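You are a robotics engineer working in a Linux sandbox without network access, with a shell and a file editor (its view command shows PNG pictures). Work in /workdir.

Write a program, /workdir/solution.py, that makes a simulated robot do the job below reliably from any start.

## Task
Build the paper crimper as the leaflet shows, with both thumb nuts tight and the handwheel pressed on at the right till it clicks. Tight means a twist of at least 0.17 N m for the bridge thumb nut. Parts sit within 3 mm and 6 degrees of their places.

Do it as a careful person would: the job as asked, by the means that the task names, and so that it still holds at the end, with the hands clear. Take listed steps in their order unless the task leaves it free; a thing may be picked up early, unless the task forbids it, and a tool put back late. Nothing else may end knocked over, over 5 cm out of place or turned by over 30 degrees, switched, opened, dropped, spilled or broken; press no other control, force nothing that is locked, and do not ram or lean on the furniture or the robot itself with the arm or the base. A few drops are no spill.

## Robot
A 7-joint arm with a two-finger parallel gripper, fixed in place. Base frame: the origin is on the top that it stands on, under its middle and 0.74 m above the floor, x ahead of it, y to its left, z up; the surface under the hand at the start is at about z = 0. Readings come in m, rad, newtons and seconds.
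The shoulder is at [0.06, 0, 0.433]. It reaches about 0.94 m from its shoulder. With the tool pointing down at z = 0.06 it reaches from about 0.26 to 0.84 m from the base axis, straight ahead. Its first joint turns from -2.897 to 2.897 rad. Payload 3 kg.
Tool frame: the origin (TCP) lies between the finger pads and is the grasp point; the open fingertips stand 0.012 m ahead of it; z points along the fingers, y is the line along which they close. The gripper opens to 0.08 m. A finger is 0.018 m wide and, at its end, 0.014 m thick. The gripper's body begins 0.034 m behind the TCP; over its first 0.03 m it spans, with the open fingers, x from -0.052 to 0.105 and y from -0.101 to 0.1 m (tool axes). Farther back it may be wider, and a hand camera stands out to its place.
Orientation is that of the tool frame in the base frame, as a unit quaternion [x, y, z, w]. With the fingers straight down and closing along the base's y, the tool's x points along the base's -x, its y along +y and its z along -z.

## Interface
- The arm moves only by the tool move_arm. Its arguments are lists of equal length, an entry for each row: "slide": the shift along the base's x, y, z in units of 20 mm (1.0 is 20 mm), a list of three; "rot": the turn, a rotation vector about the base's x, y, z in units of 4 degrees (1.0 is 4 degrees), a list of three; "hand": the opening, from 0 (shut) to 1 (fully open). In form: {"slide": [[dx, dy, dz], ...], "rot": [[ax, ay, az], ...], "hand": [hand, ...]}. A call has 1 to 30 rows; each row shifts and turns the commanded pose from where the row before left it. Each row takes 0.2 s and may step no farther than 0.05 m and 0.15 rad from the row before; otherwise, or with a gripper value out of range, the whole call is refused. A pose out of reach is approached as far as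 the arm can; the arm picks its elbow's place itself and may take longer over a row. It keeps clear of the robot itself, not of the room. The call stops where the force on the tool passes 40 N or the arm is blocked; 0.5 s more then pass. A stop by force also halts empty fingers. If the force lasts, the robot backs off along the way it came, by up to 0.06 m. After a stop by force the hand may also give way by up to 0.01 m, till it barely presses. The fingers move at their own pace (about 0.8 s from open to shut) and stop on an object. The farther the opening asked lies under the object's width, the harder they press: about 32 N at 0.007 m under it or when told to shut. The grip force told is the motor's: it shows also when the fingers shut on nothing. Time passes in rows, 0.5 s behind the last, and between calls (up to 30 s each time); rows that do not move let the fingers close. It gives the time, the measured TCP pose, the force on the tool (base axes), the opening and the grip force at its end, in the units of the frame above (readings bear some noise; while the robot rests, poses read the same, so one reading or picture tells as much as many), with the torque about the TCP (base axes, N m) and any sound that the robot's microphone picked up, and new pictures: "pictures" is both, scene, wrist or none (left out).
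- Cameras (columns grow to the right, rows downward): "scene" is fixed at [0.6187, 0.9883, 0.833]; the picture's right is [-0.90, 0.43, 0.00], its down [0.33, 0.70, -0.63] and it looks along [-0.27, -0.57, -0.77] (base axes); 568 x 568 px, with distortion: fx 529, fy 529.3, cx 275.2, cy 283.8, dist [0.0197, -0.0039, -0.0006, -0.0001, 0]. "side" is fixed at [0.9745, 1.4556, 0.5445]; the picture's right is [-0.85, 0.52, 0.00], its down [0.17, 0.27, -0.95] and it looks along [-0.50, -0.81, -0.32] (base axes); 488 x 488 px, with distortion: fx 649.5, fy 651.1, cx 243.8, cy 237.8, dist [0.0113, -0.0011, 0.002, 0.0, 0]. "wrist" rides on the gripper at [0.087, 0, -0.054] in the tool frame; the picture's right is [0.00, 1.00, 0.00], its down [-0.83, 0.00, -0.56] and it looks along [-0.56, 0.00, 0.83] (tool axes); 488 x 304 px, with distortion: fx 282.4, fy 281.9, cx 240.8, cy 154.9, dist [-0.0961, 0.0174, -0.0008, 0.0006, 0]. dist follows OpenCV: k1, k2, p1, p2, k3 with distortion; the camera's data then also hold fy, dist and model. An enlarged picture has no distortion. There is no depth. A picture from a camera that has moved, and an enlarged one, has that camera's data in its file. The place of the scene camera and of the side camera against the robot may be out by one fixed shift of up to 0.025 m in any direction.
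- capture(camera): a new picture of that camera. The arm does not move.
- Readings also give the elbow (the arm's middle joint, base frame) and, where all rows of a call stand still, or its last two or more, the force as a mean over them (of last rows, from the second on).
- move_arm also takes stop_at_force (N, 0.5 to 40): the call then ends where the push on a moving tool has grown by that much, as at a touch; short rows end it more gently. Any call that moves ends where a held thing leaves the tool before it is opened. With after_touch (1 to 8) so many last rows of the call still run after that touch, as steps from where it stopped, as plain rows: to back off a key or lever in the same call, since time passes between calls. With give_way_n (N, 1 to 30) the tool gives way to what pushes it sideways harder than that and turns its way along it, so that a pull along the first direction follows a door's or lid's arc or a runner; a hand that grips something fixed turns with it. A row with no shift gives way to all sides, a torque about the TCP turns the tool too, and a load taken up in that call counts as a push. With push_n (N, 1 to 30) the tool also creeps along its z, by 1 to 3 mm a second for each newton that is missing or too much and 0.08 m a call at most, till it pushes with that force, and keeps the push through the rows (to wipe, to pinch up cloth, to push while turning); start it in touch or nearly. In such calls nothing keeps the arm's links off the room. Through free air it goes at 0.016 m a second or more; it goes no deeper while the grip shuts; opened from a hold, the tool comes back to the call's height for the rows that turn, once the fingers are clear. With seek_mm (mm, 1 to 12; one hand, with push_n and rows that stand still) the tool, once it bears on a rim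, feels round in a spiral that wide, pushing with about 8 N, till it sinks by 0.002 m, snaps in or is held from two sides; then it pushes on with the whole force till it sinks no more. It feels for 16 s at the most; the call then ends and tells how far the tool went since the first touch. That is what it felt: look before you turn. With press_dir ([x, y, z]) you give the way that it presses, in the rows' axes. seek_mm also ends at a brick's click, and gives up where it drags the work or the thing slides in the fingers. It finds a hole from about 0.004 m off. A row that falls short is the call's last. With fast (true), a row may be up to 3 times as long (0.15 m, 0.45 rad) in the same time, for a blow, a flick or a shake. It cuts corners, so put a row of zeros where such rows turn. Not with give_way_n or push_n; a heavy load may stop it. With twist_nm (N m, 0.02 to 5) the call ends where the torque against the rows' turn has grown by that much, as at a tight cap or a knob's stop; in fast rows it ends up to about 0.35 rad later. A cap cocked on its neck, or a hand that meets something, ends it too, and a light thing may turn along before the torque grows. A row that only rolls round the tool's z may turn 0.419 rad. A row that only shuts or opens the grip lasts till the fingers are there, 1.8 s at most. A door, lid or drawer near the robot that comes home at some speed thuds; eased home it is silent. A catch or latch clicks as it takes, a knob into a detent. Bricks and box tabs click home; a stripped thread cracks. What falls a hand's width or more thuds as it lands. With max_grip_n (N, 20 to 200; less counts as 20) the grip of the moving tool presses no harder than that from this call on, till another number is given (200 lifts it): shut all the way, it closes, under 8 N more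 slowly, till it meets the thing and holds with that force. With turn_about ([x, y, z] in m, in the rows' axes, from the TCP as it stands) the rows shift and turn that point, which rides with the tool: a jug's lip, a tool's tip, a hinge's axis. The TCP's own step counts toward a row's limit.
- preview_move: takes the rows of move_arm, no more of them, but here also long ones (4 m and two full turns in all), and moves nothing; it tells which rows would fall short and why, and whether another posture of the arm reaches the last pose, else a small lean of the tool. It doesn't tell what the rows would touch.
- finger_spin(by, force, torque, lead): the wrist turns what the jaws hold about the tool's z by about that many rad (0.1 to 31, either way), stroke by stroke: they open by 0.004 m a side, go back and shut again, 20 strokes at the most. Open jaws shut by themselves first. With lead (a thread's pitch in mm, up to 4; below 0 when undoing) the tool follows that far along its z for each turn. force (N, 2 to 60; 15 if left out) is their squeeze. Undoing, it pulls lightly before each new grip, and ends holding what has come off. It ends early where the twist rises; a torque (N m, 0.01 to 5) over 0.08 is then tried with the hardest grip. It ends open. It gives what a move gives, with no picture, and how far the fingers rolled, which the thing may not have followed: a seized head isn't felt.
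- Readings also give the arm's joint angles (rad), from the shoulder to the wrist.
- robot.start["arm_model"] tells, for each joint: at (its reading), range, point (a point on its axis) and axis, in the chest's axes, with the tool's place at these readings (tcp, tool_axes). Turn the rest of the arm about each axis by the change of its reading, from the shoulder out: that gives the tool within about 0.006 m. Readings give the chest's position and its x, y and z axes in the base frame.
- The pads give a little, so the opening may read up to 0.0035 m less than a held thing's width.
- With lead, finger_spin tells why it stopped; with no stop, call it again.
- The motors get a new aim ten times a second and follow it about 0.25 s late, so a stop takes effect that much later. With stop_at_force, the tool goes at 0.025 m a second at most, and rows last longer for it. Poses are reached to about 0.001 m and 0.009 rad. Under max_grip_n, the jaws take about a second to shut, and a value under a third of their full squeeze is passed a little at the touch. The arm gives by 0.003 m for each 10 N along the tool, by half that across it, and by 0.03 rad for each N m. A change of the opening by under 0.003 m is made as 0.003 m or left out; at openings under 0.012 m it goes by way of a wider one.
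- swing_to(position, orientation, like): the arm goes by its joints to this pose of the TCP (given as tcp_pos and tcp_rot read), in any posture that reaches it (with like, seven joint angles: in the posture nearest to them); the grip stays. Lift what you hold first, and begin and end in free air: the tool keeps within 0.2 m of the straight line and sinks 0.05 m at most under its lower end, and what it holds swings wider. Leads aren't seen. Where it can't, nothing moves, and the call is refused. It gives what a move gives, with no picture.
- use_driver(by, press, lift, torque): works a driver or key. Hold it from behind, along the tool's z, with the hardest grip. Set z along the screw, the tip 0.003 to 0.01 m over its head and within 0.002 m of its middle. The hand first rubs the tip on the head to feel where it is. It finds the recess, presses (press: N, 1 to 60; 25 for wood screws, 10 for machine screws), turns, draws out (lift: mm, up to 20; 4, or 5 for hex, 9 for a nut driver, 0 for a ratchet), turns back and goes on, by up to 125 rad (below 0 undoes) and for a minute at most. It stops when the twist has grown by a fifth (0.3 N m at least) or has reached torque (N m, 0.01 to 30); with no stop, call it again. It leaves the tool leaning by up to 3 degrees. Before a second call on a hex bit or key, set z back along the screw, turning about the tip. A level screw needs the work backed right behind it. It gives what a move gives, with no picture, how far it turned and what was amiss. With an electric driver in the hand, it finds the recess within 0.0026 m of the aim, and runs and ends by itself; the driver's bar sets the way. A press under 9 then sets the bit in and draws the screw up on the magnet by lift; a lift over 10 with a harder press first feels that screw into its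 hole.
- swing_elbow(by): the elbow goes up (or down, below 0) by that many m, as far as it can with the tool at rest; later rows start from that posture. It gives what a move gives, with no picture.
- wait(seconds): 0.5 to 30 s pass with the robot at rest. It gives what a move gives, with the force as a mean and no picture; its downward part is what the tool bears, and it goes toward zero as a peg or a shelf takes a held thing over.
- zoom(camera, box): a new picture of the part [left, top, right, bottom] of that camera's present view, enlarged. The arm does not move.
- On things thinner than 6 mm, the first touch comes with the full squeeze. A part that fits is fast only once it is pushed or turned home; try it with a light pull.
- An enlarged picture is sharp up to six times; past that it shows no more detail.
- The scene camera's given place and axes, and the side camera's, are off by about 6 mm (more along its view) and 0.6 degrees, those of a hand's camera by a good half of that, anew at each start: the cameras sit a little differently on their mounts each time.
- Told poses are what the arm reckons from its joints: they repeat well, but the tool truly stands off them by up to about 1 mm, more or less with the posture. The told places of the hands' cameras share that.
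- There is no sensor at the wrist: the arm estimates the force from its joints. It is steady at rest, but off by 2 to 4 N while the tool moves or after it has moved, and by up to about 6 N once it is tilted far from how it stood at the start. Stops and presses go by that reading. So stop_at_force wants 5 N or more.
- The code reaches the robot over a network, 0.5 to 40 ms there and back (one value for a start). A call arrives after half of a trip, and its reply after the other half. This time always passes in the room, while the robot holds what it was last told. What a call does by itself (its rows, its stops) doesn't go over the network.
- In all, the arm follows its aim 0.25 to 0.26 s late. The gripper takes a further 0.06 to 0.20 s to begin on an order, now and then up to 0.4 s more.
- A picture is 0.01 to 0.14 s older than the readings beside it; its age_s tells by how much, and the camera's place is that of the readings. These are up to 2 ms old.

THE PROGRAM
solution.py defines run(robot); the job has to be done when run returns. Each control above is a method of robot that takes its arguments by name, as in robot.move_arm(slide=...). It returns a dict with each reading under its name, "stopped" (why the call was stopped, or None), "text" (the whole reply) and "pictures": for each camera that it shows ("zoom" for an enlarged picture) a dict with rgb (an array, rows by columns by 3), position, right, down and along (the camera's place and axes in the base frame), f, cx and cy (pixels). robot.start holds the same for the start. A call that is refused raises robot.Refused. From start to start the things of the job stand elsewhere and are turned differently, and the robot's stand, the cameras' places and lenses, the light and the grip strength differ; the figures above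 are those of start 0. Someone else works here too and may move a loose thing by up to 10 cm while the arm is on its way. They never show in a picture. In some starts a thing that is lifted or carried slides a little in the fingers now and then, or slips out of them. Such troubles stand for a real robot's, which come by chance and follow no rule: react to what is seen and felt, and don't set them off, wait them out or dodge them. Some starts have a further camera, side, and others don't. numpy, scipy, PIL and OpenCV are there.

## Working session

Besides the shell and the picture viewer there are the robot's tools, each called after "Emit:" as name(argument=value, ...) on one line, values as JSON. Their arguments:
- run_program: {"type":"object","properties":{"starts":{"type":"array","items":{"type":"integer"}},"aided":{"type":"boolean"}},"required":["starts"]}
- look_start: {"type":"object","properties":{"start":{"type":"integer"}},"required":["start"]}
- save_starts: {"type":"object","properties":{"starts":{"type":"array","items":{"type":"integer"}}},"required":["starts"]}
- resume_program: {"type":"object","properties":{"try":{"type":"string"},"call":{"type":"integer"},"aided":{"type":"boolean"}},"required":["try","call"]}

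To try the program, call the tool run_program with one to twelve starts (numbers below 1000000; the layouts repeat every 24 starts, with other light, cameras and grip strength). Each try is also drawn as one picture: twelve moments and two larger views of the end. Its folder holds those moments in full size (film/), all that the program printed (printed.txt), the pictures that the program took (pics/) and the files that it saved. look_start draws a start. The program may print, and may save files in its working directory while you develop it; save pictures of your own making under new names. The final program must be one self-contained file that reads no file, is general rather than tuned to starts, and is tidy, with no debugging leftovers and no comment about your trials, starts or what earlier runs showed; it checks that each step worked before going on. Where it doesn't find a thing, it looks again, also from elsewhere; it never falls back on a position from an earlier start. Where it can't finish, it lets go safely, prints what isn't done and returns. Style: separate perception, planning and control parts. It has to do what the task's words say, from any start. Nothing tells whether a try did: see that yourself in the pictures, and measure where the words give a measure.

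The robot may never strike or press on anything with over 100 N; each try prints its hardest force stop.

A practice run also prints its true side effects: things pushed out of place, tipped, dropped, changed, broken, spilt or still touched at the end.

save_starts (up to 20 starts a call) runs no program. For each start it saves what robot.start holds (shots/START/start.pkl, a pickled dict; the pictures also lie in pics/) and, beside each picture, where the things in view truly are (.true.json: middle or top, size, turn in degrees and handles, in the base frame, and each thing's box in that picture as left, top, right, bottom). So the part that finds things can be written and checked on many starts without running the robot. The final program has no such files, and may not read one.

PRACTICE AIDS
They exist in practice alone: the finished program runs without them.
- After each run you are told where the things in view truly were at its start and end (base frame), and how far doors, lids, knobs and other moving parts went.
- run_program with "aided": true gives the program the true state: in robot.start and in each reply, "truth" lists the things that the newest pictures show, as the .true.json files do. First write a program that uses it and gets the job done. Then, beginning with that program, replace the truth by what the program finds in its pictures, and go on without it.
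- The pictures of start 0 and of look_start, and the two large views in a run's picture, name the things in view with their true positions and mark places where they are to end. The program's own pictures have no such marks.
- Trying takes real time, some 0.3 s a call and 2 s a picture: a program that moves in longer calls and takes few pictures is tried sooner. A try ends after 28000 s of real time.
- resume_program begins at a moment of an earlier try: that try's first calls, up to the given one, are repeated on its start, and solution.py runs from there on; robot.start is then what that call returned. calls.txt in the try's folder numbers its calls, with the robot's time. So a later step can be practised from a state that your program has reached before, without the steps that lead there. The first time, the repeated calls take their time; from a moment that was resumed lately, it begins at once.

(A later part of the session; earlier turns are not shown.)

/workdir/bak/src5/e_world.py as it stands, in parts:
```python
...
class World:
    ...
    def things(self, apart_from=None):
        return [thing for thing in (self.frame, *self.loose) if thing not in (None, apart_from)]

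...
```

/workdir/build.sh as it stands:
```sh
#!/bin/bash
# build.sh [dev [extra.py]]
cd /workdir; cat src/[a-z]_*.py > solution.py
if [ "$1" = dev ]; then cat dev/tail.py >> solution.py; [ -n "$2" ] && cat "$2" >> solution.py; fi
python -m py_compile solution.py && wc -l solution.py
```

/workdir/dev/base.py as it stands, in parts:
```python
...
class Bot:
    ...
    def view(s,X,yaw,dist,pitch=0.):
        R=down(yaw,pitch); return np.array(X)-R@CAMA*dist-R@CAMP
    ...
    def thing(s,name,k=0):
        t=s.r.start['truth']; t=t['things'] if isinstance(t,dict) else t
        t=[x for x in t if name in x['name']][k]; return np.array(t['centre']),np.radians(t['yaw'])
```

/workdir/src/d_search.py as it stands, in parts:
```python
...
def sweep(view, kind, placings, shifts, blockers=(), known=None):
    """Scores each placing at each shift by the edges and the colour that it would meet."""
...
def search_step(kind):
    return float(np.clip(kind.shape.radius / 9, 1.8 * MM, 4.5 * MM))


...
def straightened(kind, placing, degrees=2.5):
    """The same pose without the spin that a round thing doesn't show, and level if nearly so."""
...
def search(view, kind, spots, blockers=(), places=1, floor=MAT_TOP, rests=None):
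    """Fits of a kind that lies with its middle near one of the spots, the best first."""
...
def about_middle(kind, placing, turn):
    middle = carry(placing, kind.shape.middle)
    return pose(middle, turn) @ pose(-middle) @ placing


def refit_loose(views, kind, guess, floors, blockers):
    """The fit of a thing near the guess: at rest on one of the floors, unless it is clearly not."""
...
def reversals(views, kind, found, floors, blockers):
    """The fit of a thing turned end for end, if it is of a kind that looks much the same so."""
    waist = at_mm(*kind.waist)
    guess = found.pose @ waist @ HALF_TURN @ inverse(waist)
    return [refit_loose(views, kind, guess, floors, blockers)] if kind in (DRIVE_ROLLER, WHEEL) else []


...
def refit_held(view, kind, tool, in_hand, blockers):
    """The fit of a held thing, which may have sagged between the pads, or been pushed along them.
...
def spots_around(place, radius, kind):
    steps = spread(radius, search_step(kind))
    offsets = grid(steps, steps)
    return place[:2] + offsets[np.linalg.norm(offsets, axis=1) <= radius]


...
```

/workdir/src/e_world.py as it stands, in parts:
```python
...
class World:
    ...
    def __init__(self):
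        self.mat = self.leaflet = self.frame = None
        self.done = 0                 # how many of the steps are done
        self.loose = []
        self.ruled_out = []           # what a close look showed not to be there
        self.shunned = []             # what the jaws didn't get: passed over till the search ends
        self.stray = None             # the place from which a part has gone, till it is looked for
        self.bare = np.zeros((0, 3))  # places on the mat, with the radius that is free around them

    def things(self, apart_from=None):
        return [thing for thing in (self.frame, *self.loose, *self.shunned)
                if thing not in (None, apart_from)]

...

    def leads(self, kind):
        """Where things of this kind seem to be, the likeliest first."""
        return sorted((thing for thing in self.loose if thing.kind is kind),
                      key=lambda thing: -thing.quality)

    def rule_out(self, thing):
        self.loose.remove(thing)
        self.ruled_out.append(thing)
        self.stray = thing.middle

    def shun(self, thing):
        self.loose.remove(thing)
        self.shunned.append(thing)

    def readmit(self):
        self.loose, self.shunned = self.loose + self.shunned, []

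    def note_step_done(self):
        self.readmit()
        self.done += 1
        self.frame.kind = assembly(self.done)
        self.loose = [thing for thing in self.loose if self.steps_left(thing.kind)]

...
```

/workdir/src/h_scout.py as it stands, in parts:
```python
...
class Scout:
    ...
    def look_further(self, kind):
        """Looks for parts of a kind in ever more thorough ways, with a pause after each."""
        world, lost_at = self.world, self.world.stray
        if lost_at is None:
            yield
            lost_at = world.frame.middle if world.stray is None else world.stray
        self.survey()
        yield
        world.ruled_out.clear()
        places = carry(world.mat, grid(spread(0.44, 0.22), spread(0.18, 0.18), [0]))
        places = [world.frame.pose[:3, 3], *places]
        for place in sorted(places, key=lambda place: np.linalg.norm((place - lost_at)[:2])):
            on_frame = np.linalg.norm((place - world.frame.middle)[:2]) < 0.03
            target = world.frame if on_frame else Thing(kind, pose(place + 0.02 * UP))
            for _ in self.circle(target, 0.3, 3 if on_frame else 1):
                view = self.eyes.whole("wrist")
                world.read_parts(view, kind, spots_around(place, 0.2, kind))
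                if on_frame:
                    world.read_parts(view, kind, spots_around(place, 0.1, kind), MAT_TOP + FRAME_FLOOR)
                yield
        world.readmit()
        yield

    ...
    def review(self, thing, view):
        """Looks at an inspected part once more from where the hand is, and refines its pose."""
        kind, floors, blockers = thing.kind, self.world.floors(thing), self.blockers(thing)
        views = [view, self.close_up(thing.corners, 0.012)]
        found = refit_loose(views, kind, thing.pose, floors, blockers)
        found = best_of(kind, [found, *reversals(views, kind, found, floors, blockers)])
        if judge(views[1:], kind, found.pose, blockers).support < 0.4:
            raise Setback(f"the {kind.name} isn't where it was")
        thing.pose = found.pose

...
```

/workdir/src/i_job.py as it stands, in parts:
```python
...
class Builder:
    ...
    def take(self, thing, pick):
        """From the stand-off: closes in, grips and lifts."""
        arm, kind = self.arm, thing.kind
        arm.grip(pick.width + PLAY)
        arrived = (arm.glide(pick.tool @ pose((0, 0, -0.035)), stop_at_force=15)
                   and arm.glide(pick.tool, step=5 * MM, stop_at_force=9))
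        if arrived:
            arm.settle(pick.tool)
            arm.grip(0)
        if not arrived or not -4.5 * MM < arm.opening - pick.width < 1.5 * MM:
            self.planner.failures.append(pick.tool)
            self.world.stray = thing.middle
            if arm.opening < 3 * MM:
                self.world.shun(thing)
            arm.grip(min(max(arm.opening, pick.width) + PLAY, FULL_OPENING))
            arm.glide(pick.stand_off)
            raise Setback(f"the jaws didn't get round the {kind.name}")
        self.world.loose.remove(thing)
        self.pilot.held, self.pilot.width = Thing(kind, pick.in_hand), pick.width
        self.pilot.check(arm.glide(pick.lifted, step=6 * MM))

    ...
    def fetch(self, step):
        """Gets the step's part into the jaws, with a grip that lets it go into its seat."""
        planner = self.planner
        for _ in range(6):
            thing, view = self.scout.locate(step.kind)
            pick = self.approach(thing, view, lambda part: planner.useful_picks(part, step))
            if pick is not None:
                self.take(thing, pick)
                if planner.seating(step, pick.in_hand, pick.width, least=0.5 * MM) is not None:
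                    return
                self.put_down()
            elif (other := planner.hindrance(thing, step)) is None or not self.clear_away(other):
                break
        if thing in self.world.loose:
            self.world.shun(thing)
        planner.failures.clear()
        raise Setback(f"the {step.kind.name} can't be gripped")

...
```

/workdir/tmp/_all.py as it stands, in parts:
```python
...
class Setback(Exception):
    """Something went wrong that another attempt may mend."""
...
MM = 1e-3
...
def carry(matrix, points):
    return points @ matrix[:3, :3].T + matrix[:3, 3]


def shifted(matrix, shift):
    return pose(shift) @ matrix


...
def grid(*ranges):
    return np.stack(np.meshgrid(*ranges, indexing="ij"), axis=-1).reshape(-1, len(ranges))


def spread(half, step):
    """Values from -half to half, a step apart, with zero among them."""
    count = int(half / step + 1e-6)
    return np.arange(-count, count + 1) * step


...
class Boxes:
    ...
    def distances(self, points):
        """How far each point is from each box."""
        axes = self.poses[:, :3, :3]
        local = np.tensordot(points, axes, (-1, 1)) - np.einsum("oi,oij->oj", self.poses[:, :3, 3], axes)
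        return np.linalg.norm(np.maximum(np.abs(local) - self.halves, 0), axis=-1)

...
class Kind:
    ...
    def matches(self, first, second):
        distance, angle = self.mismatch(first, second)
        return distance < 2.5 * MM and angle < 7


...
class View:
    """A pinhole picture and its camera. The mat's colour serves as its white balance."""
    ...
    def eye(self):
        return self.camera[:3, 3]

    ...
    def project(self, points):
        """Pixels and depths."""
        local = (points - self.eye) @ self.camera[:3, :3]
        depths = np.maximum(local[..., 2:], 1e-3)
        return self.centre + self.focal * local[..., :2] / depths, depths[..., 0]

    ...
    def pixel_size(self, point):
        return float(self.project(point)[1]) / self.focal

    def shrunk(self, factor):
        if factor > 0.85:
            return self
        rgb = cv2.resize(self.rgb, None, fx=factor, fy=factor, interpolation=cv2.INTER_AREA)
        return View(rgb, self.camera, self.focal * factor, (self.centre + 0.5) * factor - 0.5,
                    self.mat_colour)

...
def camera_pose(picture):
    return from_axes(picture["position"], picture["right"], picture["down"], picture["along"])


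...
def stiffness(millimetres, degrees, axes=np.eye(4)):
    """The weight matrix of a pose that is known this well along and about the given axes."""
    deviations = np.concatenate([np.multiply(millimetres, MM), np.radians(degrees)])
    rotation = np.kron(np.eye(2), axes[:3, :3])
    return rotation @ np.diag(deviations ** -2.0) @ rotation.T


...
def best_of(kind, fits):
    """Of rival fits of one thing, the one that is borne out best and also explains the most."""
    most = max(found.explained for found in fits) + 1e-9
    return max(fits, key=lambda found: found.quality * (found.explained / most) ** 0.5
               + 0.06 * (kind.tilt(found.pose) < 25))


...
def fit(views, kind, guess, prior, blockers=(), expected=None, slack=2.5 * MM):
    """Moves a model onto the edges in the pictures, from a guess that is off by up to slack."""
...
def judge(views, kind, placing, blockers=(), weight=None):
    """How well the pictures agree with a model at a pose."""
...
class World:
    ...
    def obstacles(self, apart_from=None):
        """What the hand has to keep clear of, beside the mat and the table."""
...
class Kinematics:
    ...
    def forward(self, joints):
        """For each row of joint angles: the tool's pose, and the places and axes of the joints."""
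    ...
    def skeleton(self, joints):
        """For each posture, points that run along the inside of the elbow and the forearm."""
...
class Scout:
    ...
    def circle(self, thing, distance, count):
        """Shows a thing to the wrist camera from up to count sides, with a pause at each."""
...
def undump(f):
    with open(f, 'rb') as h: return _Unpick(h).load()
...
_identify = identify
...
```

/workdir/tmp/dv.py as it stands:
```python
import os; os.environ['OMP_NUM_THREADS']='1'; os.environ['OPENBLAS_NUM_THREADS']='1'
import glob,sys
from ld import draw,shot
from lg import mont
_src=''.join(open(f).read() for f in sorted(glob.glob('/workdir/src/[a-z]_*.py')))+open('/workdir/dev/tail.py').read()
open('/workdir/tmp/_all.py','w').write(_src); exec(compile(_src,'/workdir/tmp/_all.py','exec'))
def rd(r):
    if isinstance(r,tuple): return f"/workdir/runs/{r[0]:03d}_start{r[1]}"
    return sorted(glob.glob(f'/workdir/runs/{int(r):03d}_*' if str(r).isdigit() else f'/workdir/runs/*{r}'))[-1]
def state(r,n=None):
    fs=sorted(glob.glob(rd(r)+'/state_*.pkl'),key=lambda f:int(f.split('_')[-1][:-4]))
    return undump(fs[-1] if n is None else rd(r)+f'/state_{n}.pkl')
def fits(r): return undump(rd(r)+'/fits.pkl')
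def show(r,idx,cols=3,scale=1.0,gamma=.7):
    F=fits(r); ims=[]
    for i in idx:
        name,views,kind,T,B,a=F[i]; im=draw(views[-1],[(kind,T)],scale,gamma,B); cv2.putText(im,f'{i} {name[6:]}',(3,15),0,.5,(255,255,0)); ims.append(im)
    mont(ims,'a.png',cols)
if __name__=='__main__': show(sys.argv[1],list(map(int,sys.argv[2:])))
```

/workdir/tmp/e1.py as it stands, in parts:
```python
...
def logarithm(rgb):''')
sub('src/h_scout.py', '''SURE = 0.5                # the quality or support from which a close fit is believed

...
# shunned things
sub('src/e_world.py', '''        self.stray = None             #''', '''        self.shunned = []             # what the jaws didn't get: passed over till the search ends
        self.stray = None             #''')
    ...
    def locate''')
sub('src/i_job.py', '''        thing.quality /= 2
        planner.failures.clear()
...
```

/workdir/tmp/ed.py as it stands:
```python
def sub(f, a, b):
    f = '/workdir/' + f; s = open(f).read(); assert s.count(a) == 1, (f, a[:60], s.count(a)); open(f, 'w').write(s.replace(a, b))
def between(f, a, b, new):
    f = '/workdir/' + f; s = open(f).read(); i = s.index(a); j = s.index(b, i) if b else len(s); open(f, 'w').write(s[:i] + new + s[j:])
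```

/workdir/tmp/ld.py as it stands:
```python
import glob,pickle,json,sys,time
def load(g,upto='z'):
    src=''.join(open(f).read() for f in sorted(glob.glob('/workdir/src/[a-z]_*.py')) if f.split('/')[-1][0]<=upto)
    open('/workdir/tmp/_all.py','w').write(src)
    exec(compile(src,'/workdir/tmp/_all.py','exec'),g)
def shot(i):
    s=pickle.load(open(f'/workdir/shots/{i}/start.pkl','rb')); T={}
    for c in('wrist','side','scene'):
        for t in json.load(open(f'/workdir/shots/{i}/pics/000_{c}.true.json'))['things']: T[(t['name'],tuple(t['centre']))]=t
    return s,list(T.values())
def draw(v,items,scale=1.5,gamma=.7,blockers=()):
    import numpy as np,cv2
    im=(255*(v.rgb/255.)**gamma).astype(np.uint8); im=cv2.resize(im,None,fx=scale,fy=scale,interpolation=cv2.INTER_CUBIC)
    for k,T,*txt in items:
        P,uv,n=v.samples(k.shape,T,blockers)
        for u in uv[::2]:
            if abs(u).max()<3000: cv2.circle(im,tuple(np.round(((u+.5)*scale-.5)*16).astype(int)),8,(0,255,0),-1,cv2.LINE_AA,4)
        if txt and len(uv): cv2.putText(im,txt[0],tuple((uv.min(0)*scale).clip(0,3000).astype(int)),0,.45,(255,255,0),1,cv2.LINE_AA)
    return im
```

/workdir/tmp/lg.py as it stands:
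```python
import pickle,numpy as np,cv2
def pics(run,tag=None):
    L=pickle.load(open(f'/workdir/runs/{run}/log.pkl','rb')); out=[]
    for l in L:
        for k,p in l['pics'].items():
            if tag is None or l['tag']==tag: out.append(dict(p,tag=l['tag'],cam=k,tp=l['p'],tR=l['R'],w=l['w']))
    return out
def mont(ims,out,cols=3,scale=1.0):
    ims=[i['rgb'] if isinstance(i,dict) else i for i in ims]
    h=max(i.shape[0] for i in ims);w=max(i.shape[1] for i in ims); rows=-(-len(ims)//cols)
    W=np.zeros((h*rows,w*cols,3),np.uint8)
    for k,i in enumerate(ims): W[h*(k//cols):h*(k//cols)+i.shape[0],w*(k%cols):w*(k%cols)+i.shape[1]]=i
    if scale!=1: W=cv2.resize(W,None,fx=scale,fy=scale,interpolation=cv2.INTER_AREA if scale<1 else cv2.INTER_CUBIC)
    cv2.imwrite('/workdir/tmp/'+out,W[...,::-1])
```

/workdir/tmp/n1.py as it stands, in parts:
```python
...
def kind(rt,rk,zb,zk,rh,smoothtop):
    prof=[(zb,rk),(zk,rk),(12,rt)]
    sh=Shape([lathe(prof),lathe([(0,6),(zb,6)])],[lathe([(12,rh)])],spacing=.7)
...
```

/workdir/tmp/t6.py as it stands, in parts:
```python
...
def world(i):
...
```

View /workdir/tmp/a.png

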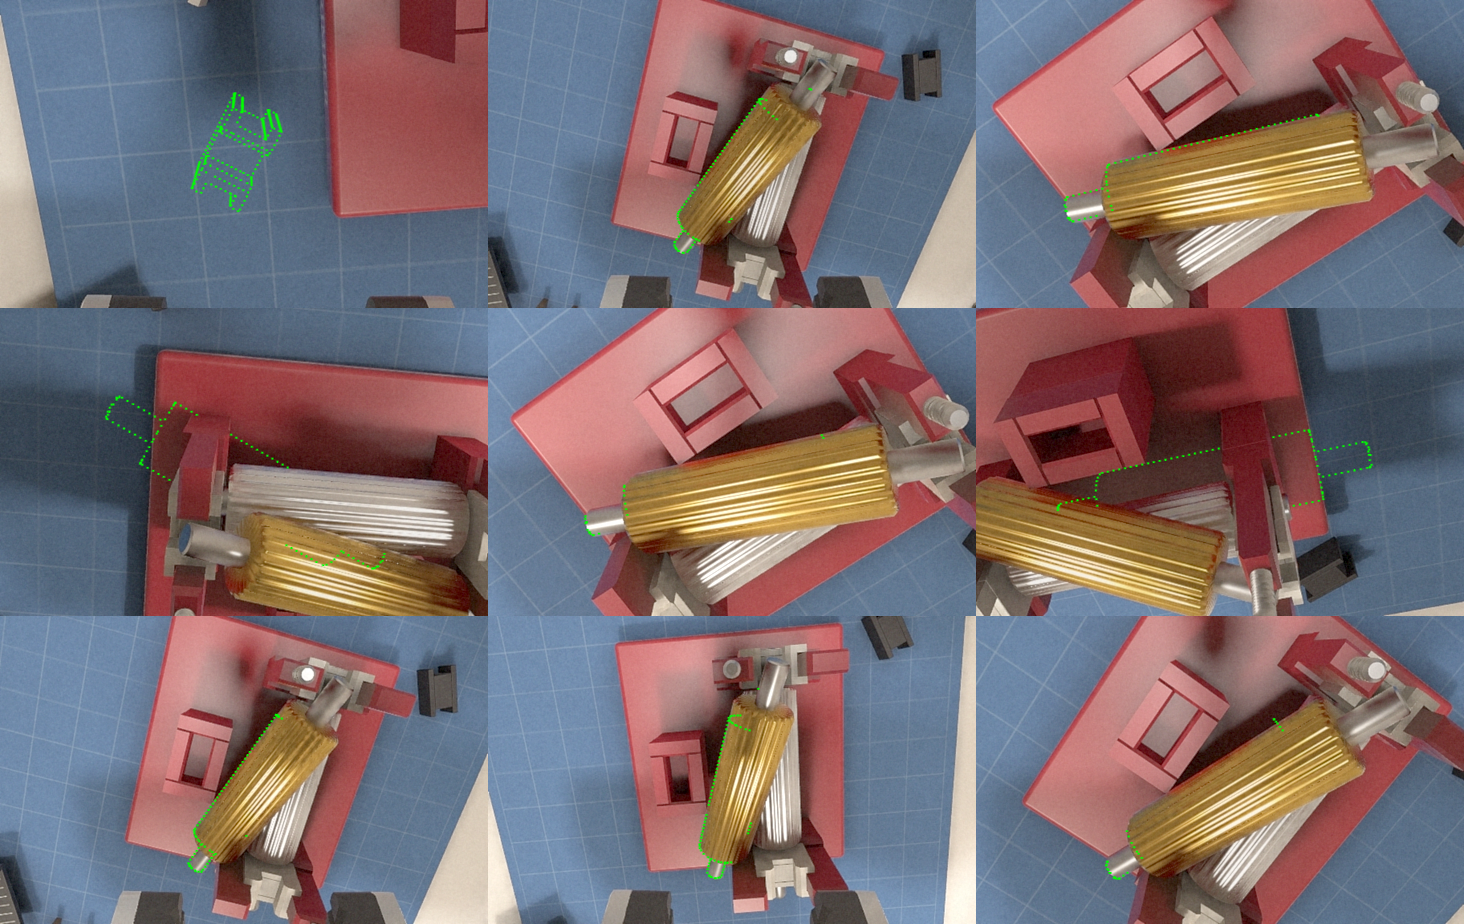

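```bash
cd /workdir/tmp && cat > e2.py <<'EOF'
from ed import *
between('src/d_search.py', 'def identify(', 'def refit_held(', '''def refit_perched(view, kind, guess, blockers):
    """The fit of a thing that lies on something else: nearer than it seemed, and perhaps askew."""
    level = straightened(kind, guess, 45)
    middle = carry(level, kind.shape.middle)
    ray = (view.eye - middle) / max(view.eye[2] - middle[2], 0.12)
    turns = grid(spread(30, 15), spread(30, 15), spread(8, 8))
    if kind.spindle is not None:
        turns = turns[turns @ kind.spindle == 0]
    turns = np.radians(turns) @ level[:3, :3].T
    step = search_step(kind)
    steps = spread(0.4 * kind.shape.radius + step, step / 1.5)
    shifts = grid(steps, steps, [0]) @ view.camera[:3, :3].T
    coarse = view.shrunk(2.2 * view.pixel_size(middle) / step)
    fits = []
    for rise in np.arange(0, 0.11 - middle[2], 0.012):
        placings = [shifted(about_middle(kind, level, turn), rise * ray) for turn in turns]
        scores = sweep(coarse, kind, placings, shifts)
        for row in np.argsort(-scores.max(1))[:2]:
            start = shifted(placings[row], shifts[scores[row].argmax()])
            fits.append(fit([view], kind, start, stiffness((9, 9, 9), (9, 9, 9)), blockers,
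                            slack=1.5 * step))
    return best_of(kind, fits)


def identify(view, kind, guess, floors, blockers):
    """The fit of a thing that lies near the guess, whichever way up and whichever way round."""
    spots, guesses = spots_around(carry(guess, kind.shape.middle), 0.022, kind), [guess]
    for up in kind.rests:
        guesses += [found.pose for found in search(view, kind, spots, blockers, rests=[up])
                    if not any(kind.matches(found.pose, other) for other in guesses)]
    fits = [refit_loose([view], kind, placing, floors, blockers) for placing in guesses]
    found = best_of(kind, fits)
    if found.quality > 0.25 and found.quality * found.seen < 0.72:
        perched = refit_perched(view, kind, found.pose, blockers)
        if perched.quality * perched.seen > found.quality * found.seen + 0.12:
            found = perched
    return best_of(kind, [found, *reversals([view], kind, found, floors, blockers)])


''')
EOF
python e2.py; cat > d4.py <<'EOF'
from dv import *
import time
from multiprocessing import Pool
def one(j):
    d,i=j; a,T,tr=IDSS[d][i]
    k=a[1]; m=carry(T,k.shape.middle); ts=[t for t in tr if k.name.split()[-1] in t['name'].split()[-1] and k.name.split()[-2:][0] in t['name']]
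    t=min(ts,key=lambda t:np.linalg.norm(m-t['centre'])) if ts else None
    t0=time.time(); f=_identify(*a); m2=carry(f.pose,k.shape.middle); old=judge([a[0]],k,T,a[4])
    e=lambda m: round(np.linalg.norm(m-t['centre'])*1e3) if t else -1
    if e(m)!=e(m2) or (f.convincing and e(m2)>5): print(d[-2:],i,k.name,'err',e(m),'->',e(m2),f'q{old.quality:.2f} v{old.seen:.2f} -> q{f.quality:.2f} v{f.seen:.2f}',f.convincing,f'{time.time()-t0:.0f}s',flush=True)
for n in ('refit_loose',): globals()[n]=globals()[n].__closure__[0].cell_contents if callable(globals()[n].__closure__[0].cell_contents) else globals()[n].__closure__[1].cell_contents
import dv; dv.refit_loose=refit_loose; _identify=dv._identify
IDSS={d:undump(d+'/ids.pkl') for d in sorted(glob.glob('../runs/032_*'))}
with Pool(2) as p: p.map(one,[(d,i) for d in IDSS if d[-2:] in sys.argv[1:] for i in range(len(IDSS[d]))],1)
EOF
time python d4.py 29 30
```

```text
29 10 gold top roller err 33 -> 2 q0.72 v0.46 -> q0.74 v1.00 True 2s
29 11 gold top roller err 45 -> 9 q0.68 v0.48 -> q0.63 v0.95 True 3s
29 12 gold top roller err 42 -> 2 q0.59 v0.45 -> q0.72 v1.00 True 3s
29 13 gold top roller err 45 -> 2 q0.69 v0.47 -> q0.73 v0.99 True 2s
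29 19 gold top roller err 52 -> 2 q0.69 v0.43 -> q0.72 v1.00 True 2s
29 18 gold top roller err 60 -> 1 q0.71 v0.13 -> q0.77 v0.99 True 3s
29 24 gold top roller err 43 -> 1 q0.68 v0.45 -> q0.75 v1.00 True 2s
29 25 gold top roller err 42 -> 1 q0.51 v0.55 -> q0.80 v0.89 True 3s
29 28 gold top roller err 37 -> 2 q0.72 v0.47 -> q0.70 v1.00 True 2s
29 29 gold top roller err 42 -> 1 q0.51 v0.55 -> q0.79 v0.91 True 3s
29 33 gold top roller err 33 -> 4 q0.48 v0.47 -> q0.67 v0.99 True 2s
29 32 gold top roller err 60 -> 1 q0.61 v0.18 -> q0.66 v1.00 True 3s
29 34 gold top roller err 60 -> 1 q0.66 v0.22 -> q0.75 v1.00 True 3s
29 35 gold top roller err 60 -> 2 q0.62 v0.09 -> q0.75 v0.98 True 3s
29 38 gold top roller err 48 -> 2 q0.70 v0.43 -> q0.71 v0.99 True 2s
29 39 gold top roller err 45 -> 1 q0.75 v0.24 -> q0.78 v0.99 True 3s
29 42 gold top roller err 35 -> 4 q0.74 v0.45 -> q0.72 v0.99 True 2s
29 43 gold top roller err 59 -> 1 q0.64 v0.10 -> q0.79 v1.00 True 3s
29 46 gold top roller err 33 -> 2 q0.70 v0.47 -> q0.75 v1.00 True 2s
29 47 gold top roller err 47 -> 2 q0.72 v0.23 -> q0.76 v1.00 True 3s
29 50 gold top roller err 33 -> 3 q0.66 v0.48 -> q0.71 v1.00 True 2s
29 51 gold top roller err 48 -> 1 q0.72 v0.35 -> q0.71 v1.00 True 3s
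30 5 silver drive roller err 128 -> 133 q0.26 v1.00 -> q0.67 v0.67 False 4s
30 6 silver drive roller err 120 -> 121 q0.35 v1.00 -> q0.57 v0.84 False 4s
30 7 silver drive roller err 130 -> 149 q0.27 v1.00 -> q0.68 v0.74 False 4s
30 10 silver drive roller err 175 -> 151 q0.48 v1.00 -> q0.52 v0.97 True 4s
30 25 silver drive roller err 310 -> 306 q0.28 v1.00 -> q0.68 v0.72 False 4s
30 32 silver drive roller err 22 -> 2 q0.58 v0.60 -> q0.73 v0.96 True 5s
30 35 silver drive roller err 24 -> 2 q0.59 v0.66 -> q0.72 v0.96 True 5s
30 38 silver drive roller err 21 -> 1 q0.59 v0.71 -> q0.73 v0.96 True 5s
30 44 silver drive roller err 26 -> 20 q0.61 v0.62 -> q0.69 v0.96 True 4s
30 47 silver drive roller err 21 -> 1 q0.57 v0.71 -> q0.69 v0.96 True 5s
30 50 silver drive roller err 12 -> 1 q0.57 v0.92 -> q0.71 v0.96 True 5s
real	2m20.850s
user	4m29.271s
sys	0m4.109s
```

```bash
cd /workdir/tmp && cat > e3.py <<'EOF'
from ed import *
sub('src/d_search.py', "if perched.quality * perched.seen > found.quality * found.seen + 0.12:", "if perched.quality * perched.seen > max(found.quality * found.seen + 0.12, 0.58):")
sub('src/e_world.py', '''        self.shunned = []             # what the jaws didn't get: passed over till the search ends
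''', '''        self.strikes = []             # things that the jaws didn't get, once for each time
''')
sub('src/e_world.py', '''        return [thing for thing in (self.frame, *self.loose, *self.shunned)
                if thing not in (None, apart_from)]''', '''        return [thing for thing in (self.frame, *self.loose) if thing not in (None, apart_from)]''')
between('src/e_world.py', '    def shun(', '        self.done += 1', '''    def note_step_done(self):
        self.strikes.clear()
''')
between('src/e_world.py', '    def leads(', '    def rule_out(', '''    def leads(self, kind):
        """Where things of this kind seem to be, the likeliest first. Two strikes put one out."""
        leads = [thing for thing in self.loose
                 if thing.kind is kind and sum(map(thing.overlaps, self.strikes)) < 2]
        return sorted(leads, key=lambda thing: -thing.quality)

''')
sub('src/h_scout.py', 'world.readmit()', 'world.strikes.clear()')
sub('src/h_scout.py', '''            raise Setback(f"the {kind.name} isn't where it was")''', '''            self.world.strikes.append(thing)
            raise Setback(f"the {kind.name} isn't where it was")''')
sub('src/i_job.py', '''        if thing in self.world.loose:
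            self.world.shun(thing)
''', '''        self.world.strikes += [thing, thing]
''')
sub('src/i_job.py', '''            if arm.opening < 3 * MM:
                self.world.shun(thing)
''', '''            self.world.strikes += [thing] * (arm.opening < 3 * MM)
''')
EOF
python e3.py; time python d4.py 24 25 26 27 28 31
```

```text
real	3m17.590s
user	6m11.:00s
sys	0m10.336s
```

```bash
cd /workdir && ./dt 32 27 200 | grep -v "loose\|frame q\|held" | head -90; ./dt 31 3 200 | grep -B12 -A6 "didn't get round"
```

```text
#0 t0 prepare 
#22 t35 do ===== 0 silver drive roller
  calib wrist [-0.56  2.27  2.02 -0.14 -0.1   0.02] scene [ 3.  18.3  0.1  0.7  0.3 -0.5] frame [ 510.7 -185.3   65.5] -92.9
  #24 ID0 silver drive roller q0.84 up[-0. -0.  1.] hd1 truth off [ 1.  0. -4.] tilt 90 yaw -111.0
#33 t74 take silver drive roller p0 r-0 w28 [-10.   6.] c0.6
#48 t96 enter 
  #52 [23] seated roller q0.76 (s0.67 c0.83 v0.82 e120) d-0.5 -0.4 -0.3 0.1 1.6 -0.3
#52 t103 do ===== 1 white bearing block
  #55 ID1 white bearing block q0.93 up[ 0. -0.  1.] hd4 truth off [ 0. -0.  0.] tilt 0 yaw 3.0
#59 t116 take white bearing block p0 r-0 w16 [ 0. 13.] c1.9
DROP white bearing block at [ 0.581 -0.243  0.197] share 0.7 v0.10
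  #68 move_arm {} z0.197 f[1.6, 0.6, 0.9] w0.0278  None heard: thud
Setback: the white bearing block has left the jaws.
#70 t133 do ===== 1 white bearing block
#70 t133 survey 
  #79 ID2 white bearing block q0.93 up[ 0. -0.  1.] hd85 truth off [ 1. -0.  0.] tilt 0 yaw -95.0
#83 t164 take white bearing block p0 r0 w16 [-10.  14.] c4.7
#97 t183 enter 
  #102 [38] seated block q0.94 (s0.95 c0.79 v0.65 e87) d0.4 -0.2 -0.0 -0.1 0.1 -0.0
#102 t193 do ===== 2 white bearing block
  #105 ID3 white bearing block q0.98 up[-0. -0. -1.] hd48 truth off [ 1. -0. -0.] tilt 180 yaw -132.0
#109 t207 take white bearing block p-30 r0 w16 [0. 6.] c7.3
#115 t216 put_down 
  #121 move_arm {'stop_at_force': 7} z0.0318 f[-0.4, 0.6, 0.0] w0.016  row 16: the force on the tool changed by a 
  #126 ID4 white bearing block q0.94 up[0. 1. 0.] hd0 truth off [ 1. -0.  0.] tilt 90 yaw 0.0
#130 t245 take white bearing block p-40 r0 w16 [-0. 18.] c3.1
#141 t261 put_down 
  #147 move_arm {'stop_at_force': 7} z0.0314 f[-1.5, 1.4, 1.2] w0.0154  row 13: the force on the tool changed by a 
Setback: the white bearing block needs another grip.
#149 t279 do ===== 2 white bearing block
  #152 ID5 white bearing block q0.95 up[ 0. -0. -1.] hd122 truth off [ 0.  0. -0.] tilt 180 yaw 122.0
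#157 t292 take white bearing block p20 r0 w16 [-0.  6.] c7.7
#163 t302 put_down 
  #176 ID6 white bearing block q0.92 up[-0.  1.  0.] hd-179 truth off [ 0. -0.  0.] tilt 90 yaw -180.0
#180 t328 take white bearing block p30 r-0 w16 [-0. 21.] c4.1
#187 t338 put_down 
Setback: there is no clear way.
#196 t353 do ===== 2 white bearing block
  #201 ID7 white bearing block q0.92 up[ 0. -0.  1.] hd-135 truth off [ 1. -0. -0.] tilt 0 yaw -135.0
#205 t367 take white bearing block p0 r-0 w16 [ 5. 14.] c2.0
#220 t387 enter 
  #225 [82] seated block q0.86 (s0.92 c0.72 v0.59 e80) d-0.3 0.2 0.1 0.0 -0.2 -0.1
#225 t397 do ===== 3 gold top roller
  #229 ID8 gold top roller q0.86 up[-0.  0.  1.] hd1 truth off [-0.  1. -0.] tilt 90 yaw -92.0
#233 t407 take gold top roller p-0 r15 w28 [0. 6.] c1.4
DROP gold top roller at [ 0.342 -0.219  0.176] share 0.15 v0.01
  #242 move_arm {} z0.1758 f[-0.7, 0.3, 0.6] w0.0403  None heard: thud
Setback: the gold top roller has left the jaws.
#244 t423 do ===== 3 gold top roller
#244 t423 survey 
  #253 ID9 gold top roller q0.82 up[0. 0. 1.] hd14 truth off [ 0.  0. -0.] tilt 90 yaw -76.0
#257 t449 take gold top roller p-0 r-0 w28 [0. 2.] c0.4
#272 t470 enter 
  #276 [92] seated roller q0.69 (s0.57 c0.82 v0.86 e98) d0.4 -0.4 -0.0 -0.1 -1.4 0.7
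#276 t476 do ===== 4 black pressure block
  #280 ID10 black pressure block q0.84 up[-0. -0.  1.] hd16 truth off [-0.  0. -0.] tilt 0 yaw 16.0
#285 t490 take black pressure block p0 r-0 w16 [ 0. 14.] c1.3
DROP black pressure block at [ 0.481 -0.306  0.183] share 0.7 v0.05
  #294 move_arm {} z0.1843 f[-0.1, 0.3, 0.8] w0.0278  None heard: thud
Setback: the black pressure block has left the jaws.
#296 t507 do ===== 4 black pressure block
#296 t507 survey 
  #306 ID11 black pressure block q0.88 up[-0. -0.  1.] hd78 truth off [ 1.  1. -0.] tilt 0 yaw 78.0
 Traceback (most recent call last):
   File "solution.py", line 2576, in g
   File "solution.py", line 2451, in do
   File "solution.py", line 2297, in fetch
   File "solution.py", line 2277, in clear_away
   File "solution.py", line 2144, in inspect
   File "solution.py", line 2560, in identify
 IndexError: list index out of range
 
Setback: list index out of range.
#309 t532 do ===== 4 black pressure block
  #312 ID12 black pressure block q0.89 up[-0. -0.  1.] hd78 truth off [ 1.  0. -0.] tilt 0 yaw 78.0
#318 t545 take black pressure block p40 r0 w16 [ 5. 16.] c9.2
  #320 move_arm {'stop_at_force': 15} z0.0535 f[-0.7, 2.7, -0.2] w0.0259  row 3: the arm was blocked; the commanded  the forearm leant on something, up to 26 N
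  #322 move_arm {} z0.0684 f[-0.9, 1.1, 0.6] w0.0358  None the forearm leant on something, up to 6 N
Setback: the jaws didn't get round the black pressure block.
#322 t550 do ===== 4 black pressure block
#322 t550 survey 
  #333 ID13 black pressure block q0.87 up[-0. -0.  1.] hd78 truth off [ 1. -0. -0.] tilt 0 yaw 78.0
 Traceback (most recent call last):
   File "solution.py", line 2576, in g
   File "solution.py", line 2451, in do
   File "solution.py", line 2297, in fetch
   File "solution.py", line 2277, in clear_away
   File "solution.py", line 2144, in inspect
   File "solution.py", line 2560, in identify
 IndexError: list index out of range
  #173 [66] loose handwheel q0.56 (s0.47 c0.81 v1.00) d-0.8 0.1 1.7 -0.6 -1.0 0.4 at [ 761.4 -350.3   33.8]
  #173 [67] loose handwheel q0.76 (s0.65 c0.91 v1.00) d0.1 0.2 0.4 -3.1 -0.1 -0.0 at [ 753.5 -350.5   33.8]
  #173 [68] loose handwheel q0.22 (s0.20 c0.62 v1.00) d3.7 -1.8 8.0 -0.7 -23.5 11.4 at [ 747.7 -348.9   26. ]
  #173 [69] loose handwheel q0.26 (s0.26 c0.61 v1.00) d0.3 -0.1 4.0 45.1 7.8 -169.0 at [ 751.1 -347.    21.2]
  #176 [70] loose block q0.89 (s0.82 c1.00 v1.00) d0.2 0.1 -0.0 -0.0 -0.0 -0.0 at [ 749.4 -406.9   14. ]
  #176 [71] loose block q0.75 (s0.62 c0.95 v1.00) d0.0 0.1 0.7 -0.7 -2.5 0.5 at [ 749.3 -406.9   14. ]
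  #176 [72] loose block q0.50 (s0.36 c0.95 v1.00) d0.4 1.1 1.8 2.8 -4.3 -0.9 at [ 756.2 -406.6   20. ]
  #181 [73] loose block q0.87 (s0.79 c1.00 v1.00) d0.0 0.0 0.1 -0.1 -0.0 0.1 at [ 749.4 -406.9   14.1]
#181 t316 take black pressure block p40 r0 w16 [ 5. 16.] c9.0
  #183 move_arm {'stop_at_force': 15} z0.0571 f[-1.3, 0.5, 1.3] w0.0259  row 3: the arm was blocked; the commanded  the forearm leant on something, up to 11 N
  #184 move_arm {} z0.0576 f[-1.3, 2.0, 0.7] w0.036  None the forearm leant on something, up to 13 N
  #185 move_arm {} z0.0675 f[-1.1, 2.3, 0.3] w0.036  None the forearm leant on something, up to 11 N
Setback: the jaws didn't get round the black pressure block.
#185 t321 do ===== 5 black pressure block
#185 t321 survey 
  #196 [74] loose block q0.89 (s0.82 c1.00 v1.00) d0.1 0.0 0.2 0.4 -0.3 -0.5 at [ 749.2 -406.9   14. ]
  #196 [75] loose block q0.77 (s0.65 c0.95 v1.00) d0.2 0.2 1.1 -0.5 -0.9 0.2 at [ 749.1 -406.9   14. ]
  #196 [76] loose block q0.61 (s0.45 c0.98 v1.00) d-4.1 0.8 4.8 0.5 34.0 -2.3 at [ 751.5 -406.8   23.2]
  #199 [77] loose handwheel q0.56 (s0.47 c0.81 v1.00) d-1.0 -0.0 1.8 0.4 -1.0 0.1 at [ 761.4 -350.3   33.8]
```

```bash
cd /workdir && grep -l "leant" runs/0*/dev.txt; grep -h "leant" runs/0*/dev.txt | cut -c1-220; sed -n 178,190p runs/031_start3/calls.txt | cut -c1-200; cat > dev/look.py <<'EOF'
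def DEV(robot):
    print(robot.start['joint angles'], robot.start['tcp_pos'])
    for c in ('scene', 'side', 'wrist'):
        try: robot.capture(camera=c)
        except Exception as e: print(e)
EOF
./build.sh dev dev/look.py
```

```text
runs/009_start6/dev.txt
runs/024_start2/dev.txt
runs/028_start3/dev.txt
runs/031_start3/dev.txt
runs/032_start27/dev.txt
  #61 move_arm {} z0.0771 f[0.1, 1.5, -1.3] w0.0264 stopped in row 19: the arm was blocked (forearm on something outside); the commanded pose is now the measured one the forearm leant on something, up to 43 N hardest pre
  #66 move_arm {} z0.0768 f[1.3, 1.5, -1.3] w0.0264 stopped in row 19: the arm was blocked (forearm on something outside); the commanded pose is now the measured one the forearm leant on something, up to 37 N hardest pre
  #71 move_arm {} z0.0793 f[-1.0, 1.9, -1.4] w0.0264 stopped in row 19: the arm was blocked (forearm on something outside); the commanded pose is now the measured one the forearm leant on something, up to 168 N hardest p
  #209 move_arm {} z0.0797 f[1.8, 0.4, 1.6] w0.0259  None the forearm leant on something, up to 5 N
  #211 swing_to {} z0.318 f[1.5, -0.3, -0.9] w0.0259  the force on the tool passed its limit at  the forearm leant on something, up to 28 N
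  #212 move_arm {} z0.3236 f[2.8, 1.4, -0.2] w0.0259  row 2: the arm was blocked; the commanded  the forearm leant on something, up to 29 N
  #214 swing_to {} z0.3528 f[1.2, 1.7, -1.1] w0.0259  the arm was blocked (forearm on something  the forearm leant on something, up to 27 N
  #215 swing_to {} z0.3521 f[1.6, 0.6, -0.5] w0.0259  the arm was blocked (forearm on something  the forearm leant on something, up to 34 N
  #216 swing_to {} z0.3518 f[1.3, 0.7, -1.1] w0.0259  the arm was blocked (forearm on something  the forearm leant on something, up to 37 N
  #217 swing_to {} z0.3513 f[1.9, 2.5, 0.0] w0.0259  the arm was blocked (forearm on something  the forearm leant on something, up to 48 N
  #218 swing_to {} z0.3505 f[1.7, 1.3, -0.5] w0.0259  the arm was blocked (forearm on something  the forearm leant on something, up to 32 N
  #219 swing_to {} z0.35 f[2.0, 1.9, -0.6] w0.0259  the arm was blocked; the commanded pose is the forearm leant on something, up to 31 N
  #220 move_arm {} z0.3805 f[2.3, 0.1, -0.8] w0.0259  None the forearm leant on something, up to 9 N
  #221 swing_to {} z0.38 f[2.3, 0.8, -0.6] w0.0259  the arm was blocked (forearm on something  the forearm leant on something, up to 27 N
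  #222 swing_to {} z0.3798 f[1.7, -0.1, -0.5] w0.0259  the arm was blocked; the commanded pose is the forearm leant on something, up to 26 N
  #223 swing_to {} z0.3797 f[2.2, 0.0, 0.2] w0.0259  the arm was blocked; the commanded pose is the forearm leant on something, up to 18 N
  #224 swing_to {} z0.3792 f[1.9, 0.9, 0.9] w0.0259  the arm was blocked (forearm on something  the forearm leant on something, up to 37 N
  #225 swing_to {} z0.3784 f[1.9, 1.1, 0.1] w0.0259  the arm was blocked (forearm on something  the forearm leant on something, up to 32 N
  #226 swing_to {} z0.3785 f[2.2, 1.3, 0.4] w0.0259  the arm was blocked (forearm on something  the forearm leant on something, up to 33 N
  #227 swing_to {} z0.3782 f[1.6, 0.8, 0.4] w0.0259  the arm was blocked (forearm on something  the forearm leant on something, up to 36 N
  #194 move_arm {'stop_at_force': 15} z0.0583 f[-0.8, 2.0, 0.6] w0.0255  row 3: the arm was blocked; the commanded  the forearm leant on something, up to 17 N
  #195 move_arm {} z0.1774 f[-0.4, -0.1, 0.7] w0.0255  None the forearm leant on something, up to 5 N
  #221 move_arm {'stop_at_force': 9} z0.0527 f[1.1, -0.2, 0.9] w0.0255  row 2: the arm was blocked; the commanded  the forearm leant on something, up to 26 N
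  #223 move_arm {} z0.0684 f[1.6, 0.6, 0.8] w0.0357  None the forearm leant on something, up to 10 N
  #249 move_arm {'stop_at_force': 15} z0.0563 f[0.4, -0.2, 0.2] w0.0255  row 2: the arm was blocked; the commanded  the forearm leant on something, up to 18 N
  #250 move_arm {} z0.2337 f[-0.9, 0.1, -0.6] w0.0255  None the forearm leant on something, up to 7 N
  #276 move_arm {'stop_at_force': 9} z0.0505 f[-1.3, 2.1, 0.3] w0.0255  row 2: the arm was blocked; the commanded  the forearm leant on something, up to 20 N
  #304 move_arm {'stop_at_force': 15} z0.0594 f[-0.6, -0.3, -0.8] w0.0255  row 3: the arm was blocked; the commanded  the forearm leant on something, up to 16 N
  #305 move_arm {} z0.2994 f[0.4, 2.0, 0.9] w0.0255  None the forearm leant on something, up to 11 N
  #330 move_arm {'stop_at_force': 15} z0.0497 f[0.0, 2.3, 0.9] w0.0255  None the forearm leant on something, up to 5 N
  #331 move_arm {'stop_at_force': 9} z0.0541 f[-0.3, 2.6, 0.1] w0.0255  row 2: the arm was blocked (forearm on som the forearm leant on something, up to 19 N
  #332 move_arm {} z0.0546 f[-0.1, 2.5, -0.2] w0.0357  None the forearm leant on something, up to 8 N
  #333 move_arm {} z0.0667 f[-0.3, 0.1, -0.8] w0.0357  None the forearm leant on something, up to 21 N
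  #359 move_arm {'stop_at_force': 15} z0.0598 f[0.4, 1.1, 0.2] w0.0255  row 3: the arm was blocked; the commanded  the forearm leant on something, up to 13 N
  #360 move_arm {} z0.3597 f[-0.3, 1.2, 0.8] w0.0255  None the forearm leant on something, up to 11 N
  #386 move_arm {'stop_at_force': 15} z0.0576 f[-1.7, 0.8, -1.5] w0.0255  row 3: the arm was blocked; the commanded  the forearm leant on something, up to 26 N
  #183 move_arm {'stop_at_force': 15} z0.0571 f[-1.3, 0.5, 1.3] w0.0259  row 3: the arm was blocked; the commanded  the forearm leant on something, up to 11 N
  #184 move_arm {} z0.0576 f[-1.3, 2.0, 0.7] w0.036  None the forearm leant on something, up to 13 N
  #185 move_arm {} z0.0675 f[-1.1, 2.3, 0.3] w0.036  None the forearm leant on something, up to 11 N
  #320 move_arm {'stop_at_force': 15} z0.0535 f[-0.7, 2.7, -0.2] w0.0259  row 3: the arm was blocked; the commanded  the forearm leant on something, up to 26 N
  #322 move_arm {} z0.0684 f[-0.9, 1.1, 0.6] w0.0358  None the forearm leant on something, up to 6 N
178 315.0 s swing_to
179 316.1 s move_arm
180 316.1 s preview_move
181 316.2 s zoom
182 317.6 s move_arm
183 319.1 s move_arm
184 320.2 s move_arm
185 321.2 s move_arm
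186 322.2 s move_arm
187 327.2 s swing_to
188 327.2 s capture
189 327.3 s zoom
190 327.4 s zoom
2657 solution.py
```

Emit:
resume_program(try="031_start3", call=183)

```text
start 3: the program ran to its end; ended at 319 s after 3 calls; force stops 0; side effects: crimp base is still touched; picture: runs/034_start3/film.png
truly, at the start (base frame, m): paper crimper frame middle [0.51, -0.185, 0.064], turned -93.0 degrees; silver drive roller middle [0.701, -0.161, 0.024], turned -111.0 degrees; gold top roller middle [0.254, -0.169, 0.024], turned -94.0 degrees; white bearing block middle [0.155, -0.274, 0.02], turned -95.0 degrees; black pressure block middle [0.345, -0.431, 0.014], turned 16.0 degrees; white bearing block middle [0.714, -0.247, 0.02], turned 3.0 degrees; black pressure block middle [0.748, -0.407, 0.014], turned 78.0 degrees; silver bridge middle [0.277, -0.358, 0.017], turned 1.0 degrees; black feed plate middle [0.575, -0.363, 0.019], turned -168.0 degrees; bridge thumb nut middle [0.155, -0.317, 0.012], turned 22.0 degrees; bridge thumb nut middle [0.789, -0.276, 0.012], turned 170.0 degrees; black handwheel middle [0.753, -0.35, 0.034], turned 178.0 degrees; paper crimper leaflet middle [0.441, 0.042, 0.133], turned 8.0 degrees
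truly, at the end (base frame, m): paper crimper frame middle [0.51, -0.185, 0.064], turned -93.0 degrees; silver drive roller middle [0.527, -0.194, 0.056], turned -3.0 degrees; gold top roller middle [0.528, -0.186, 0.084], turned -3.0 degrees; white bearing block middle [0.53, -0.135, 0.076], turned 87.0 degrees; black pressure block middle [0.748, -0.407, 0.014], turned 78.0 degrees; silver bridge middle [0.277, -0.358, 0.017], turned 1.0 degrees; black feed plate middle [0.575, -0.363, 0.019], turned -168.0 degrees; bridge thumb nut middle [0.155, -0.317, 0.012], turned 22.0 degrees; bridge thumb nut middle [0.789, -0.276, 0.012], turned 170.0 degrees; black handwheel middle [0.753, -0.35, 0.034], turned 178.0 degrees; blue project board middle [0.475, -0.275, 0.011], turned 1.0 degrees
[-0.935, 1.262, 0.374, 1.473, -0.499, -0.152, -3.328] [0.7082, -0.398, 0.0574]
calls 3 sim 0 cpu 1 wall 2
```

```bash
cd /workdir && ls runs/034_start3/pics; cd tmp; cat > a1.py <<'EOF'
from dv import *
import json
b,_,_=state((31,3),185); K=b.planner.kinematics
q=np.array([[-0.935, 1.262, 0.374, 1.473, -0.499, -0.152, -3.328]])
np.set_printoptions(precision=3,suppress=True)
sk=K.skeleton(q)[0]; print(sk); T,P,A=K.forward(q); print(P[0],A[0],T[0],sep='\n')
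ob=b.world.obstacles(); D=ob.distances(sk); print(D.min(1)-K.GIRTHS, D.argmin(1)); print(ob.poses[D.argmin(1)][:,:3,3])
ims=[]
for f in sorted(glob.glob('../runs/034_start3/pics/*_s*.png'))[-2:]:
    im=cv2.imread(f); j=json.load(open(f[:-3]+'json')); print(f)
    v=View(im,camera_pose(j),j['f'],(j['cx'],j['cy']),None); px,d=v.project(sk); im=cv2.resize(im,None,fx=1.4,fy=1.4)
    for p,dd,g in zip(px,d,K.GIRTHS): cv2.circle(im,tuple(int(x*1.4) for x in p),int(1.4*g*j['f']/dd),(0,255,0),1)
    ims.append(cv2.resize(im,(795,795)))
cv2.imwrite('a.png',np.hstack(ims))
EOF
python a1.py
```

```text
214_scene.json
214_scene.png
215_side.json
215_side.png
216_wrist.json
216_wrist.png
[[ 0.239 -0.242  0.529]
 [ 0.311 -0.211  0.473]
 [ 0.243 -0.275  0.438]
 [ 0.32  -0.306  0.488]
 [ 0.369 -0.314  0.406]
 [ 0.419 -0.322  0.324]
 [ 0.468 -0.331  0.242]
 [ 0.517 -0.339  0.16 ]
 [ 0.496 -0.256  0.252]
 [ 0.546 -0.265  0.17 ]]
[[ 0.06  -0.     0.433]
 [ 0.06  -0.     0.433]
 [ 0.239 -0.242  0.529]
 [ 0.277 -0.243  0.456]
 [ 0.517 -0.339  0.16 ]
 [ 0.517 -0.339  0.16 ]
 [ 0.646 -0.384  0.134]]
[[ 0.     0.     1.   ]
 [ 0.805  0.594  0.   ]
 [ 0.566 -0.767  0.304]
 [ 0.683  0.642  0.348]
 [ 0.515 -0.085 -0.853]
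 [ 0.352  0.928  0.119]
 [ 0.627 -0.139 -0.766]]
[[ 0.748 -0.217  0.627  0.708]
 [-0.166 -0.976 -0.139 -0.398]
 [ 0.643 -0.    -0.766  0.057]
 [ 0.     0.     0.     1.   ]]
[0.214 0.201 0.186 0.271 0.265 0.176 0.096 0.038 0.087 0.002] [ 1  1  1  1 14 14 14 15 15 15]
[[ 0.012  0.     0.165]
 [ 0.012  0.     0.165]
 [ 0.012  0.     0.165]
 [ 0.012  0.     0.165]
 [ 0.508 -0.236  0.084]
 [ 0.508 -0.236  0.084]
 [ 0.508 -0.236  0.084]
 [ 0.545 -0.238  0.115]
 [ 0.545 -0.238  0.115]
 [ 0.545 -0.238  0.115]]
../runs/034_start3/pics/214_scene.png
../runs/034_start3/pics/215_side.png
```

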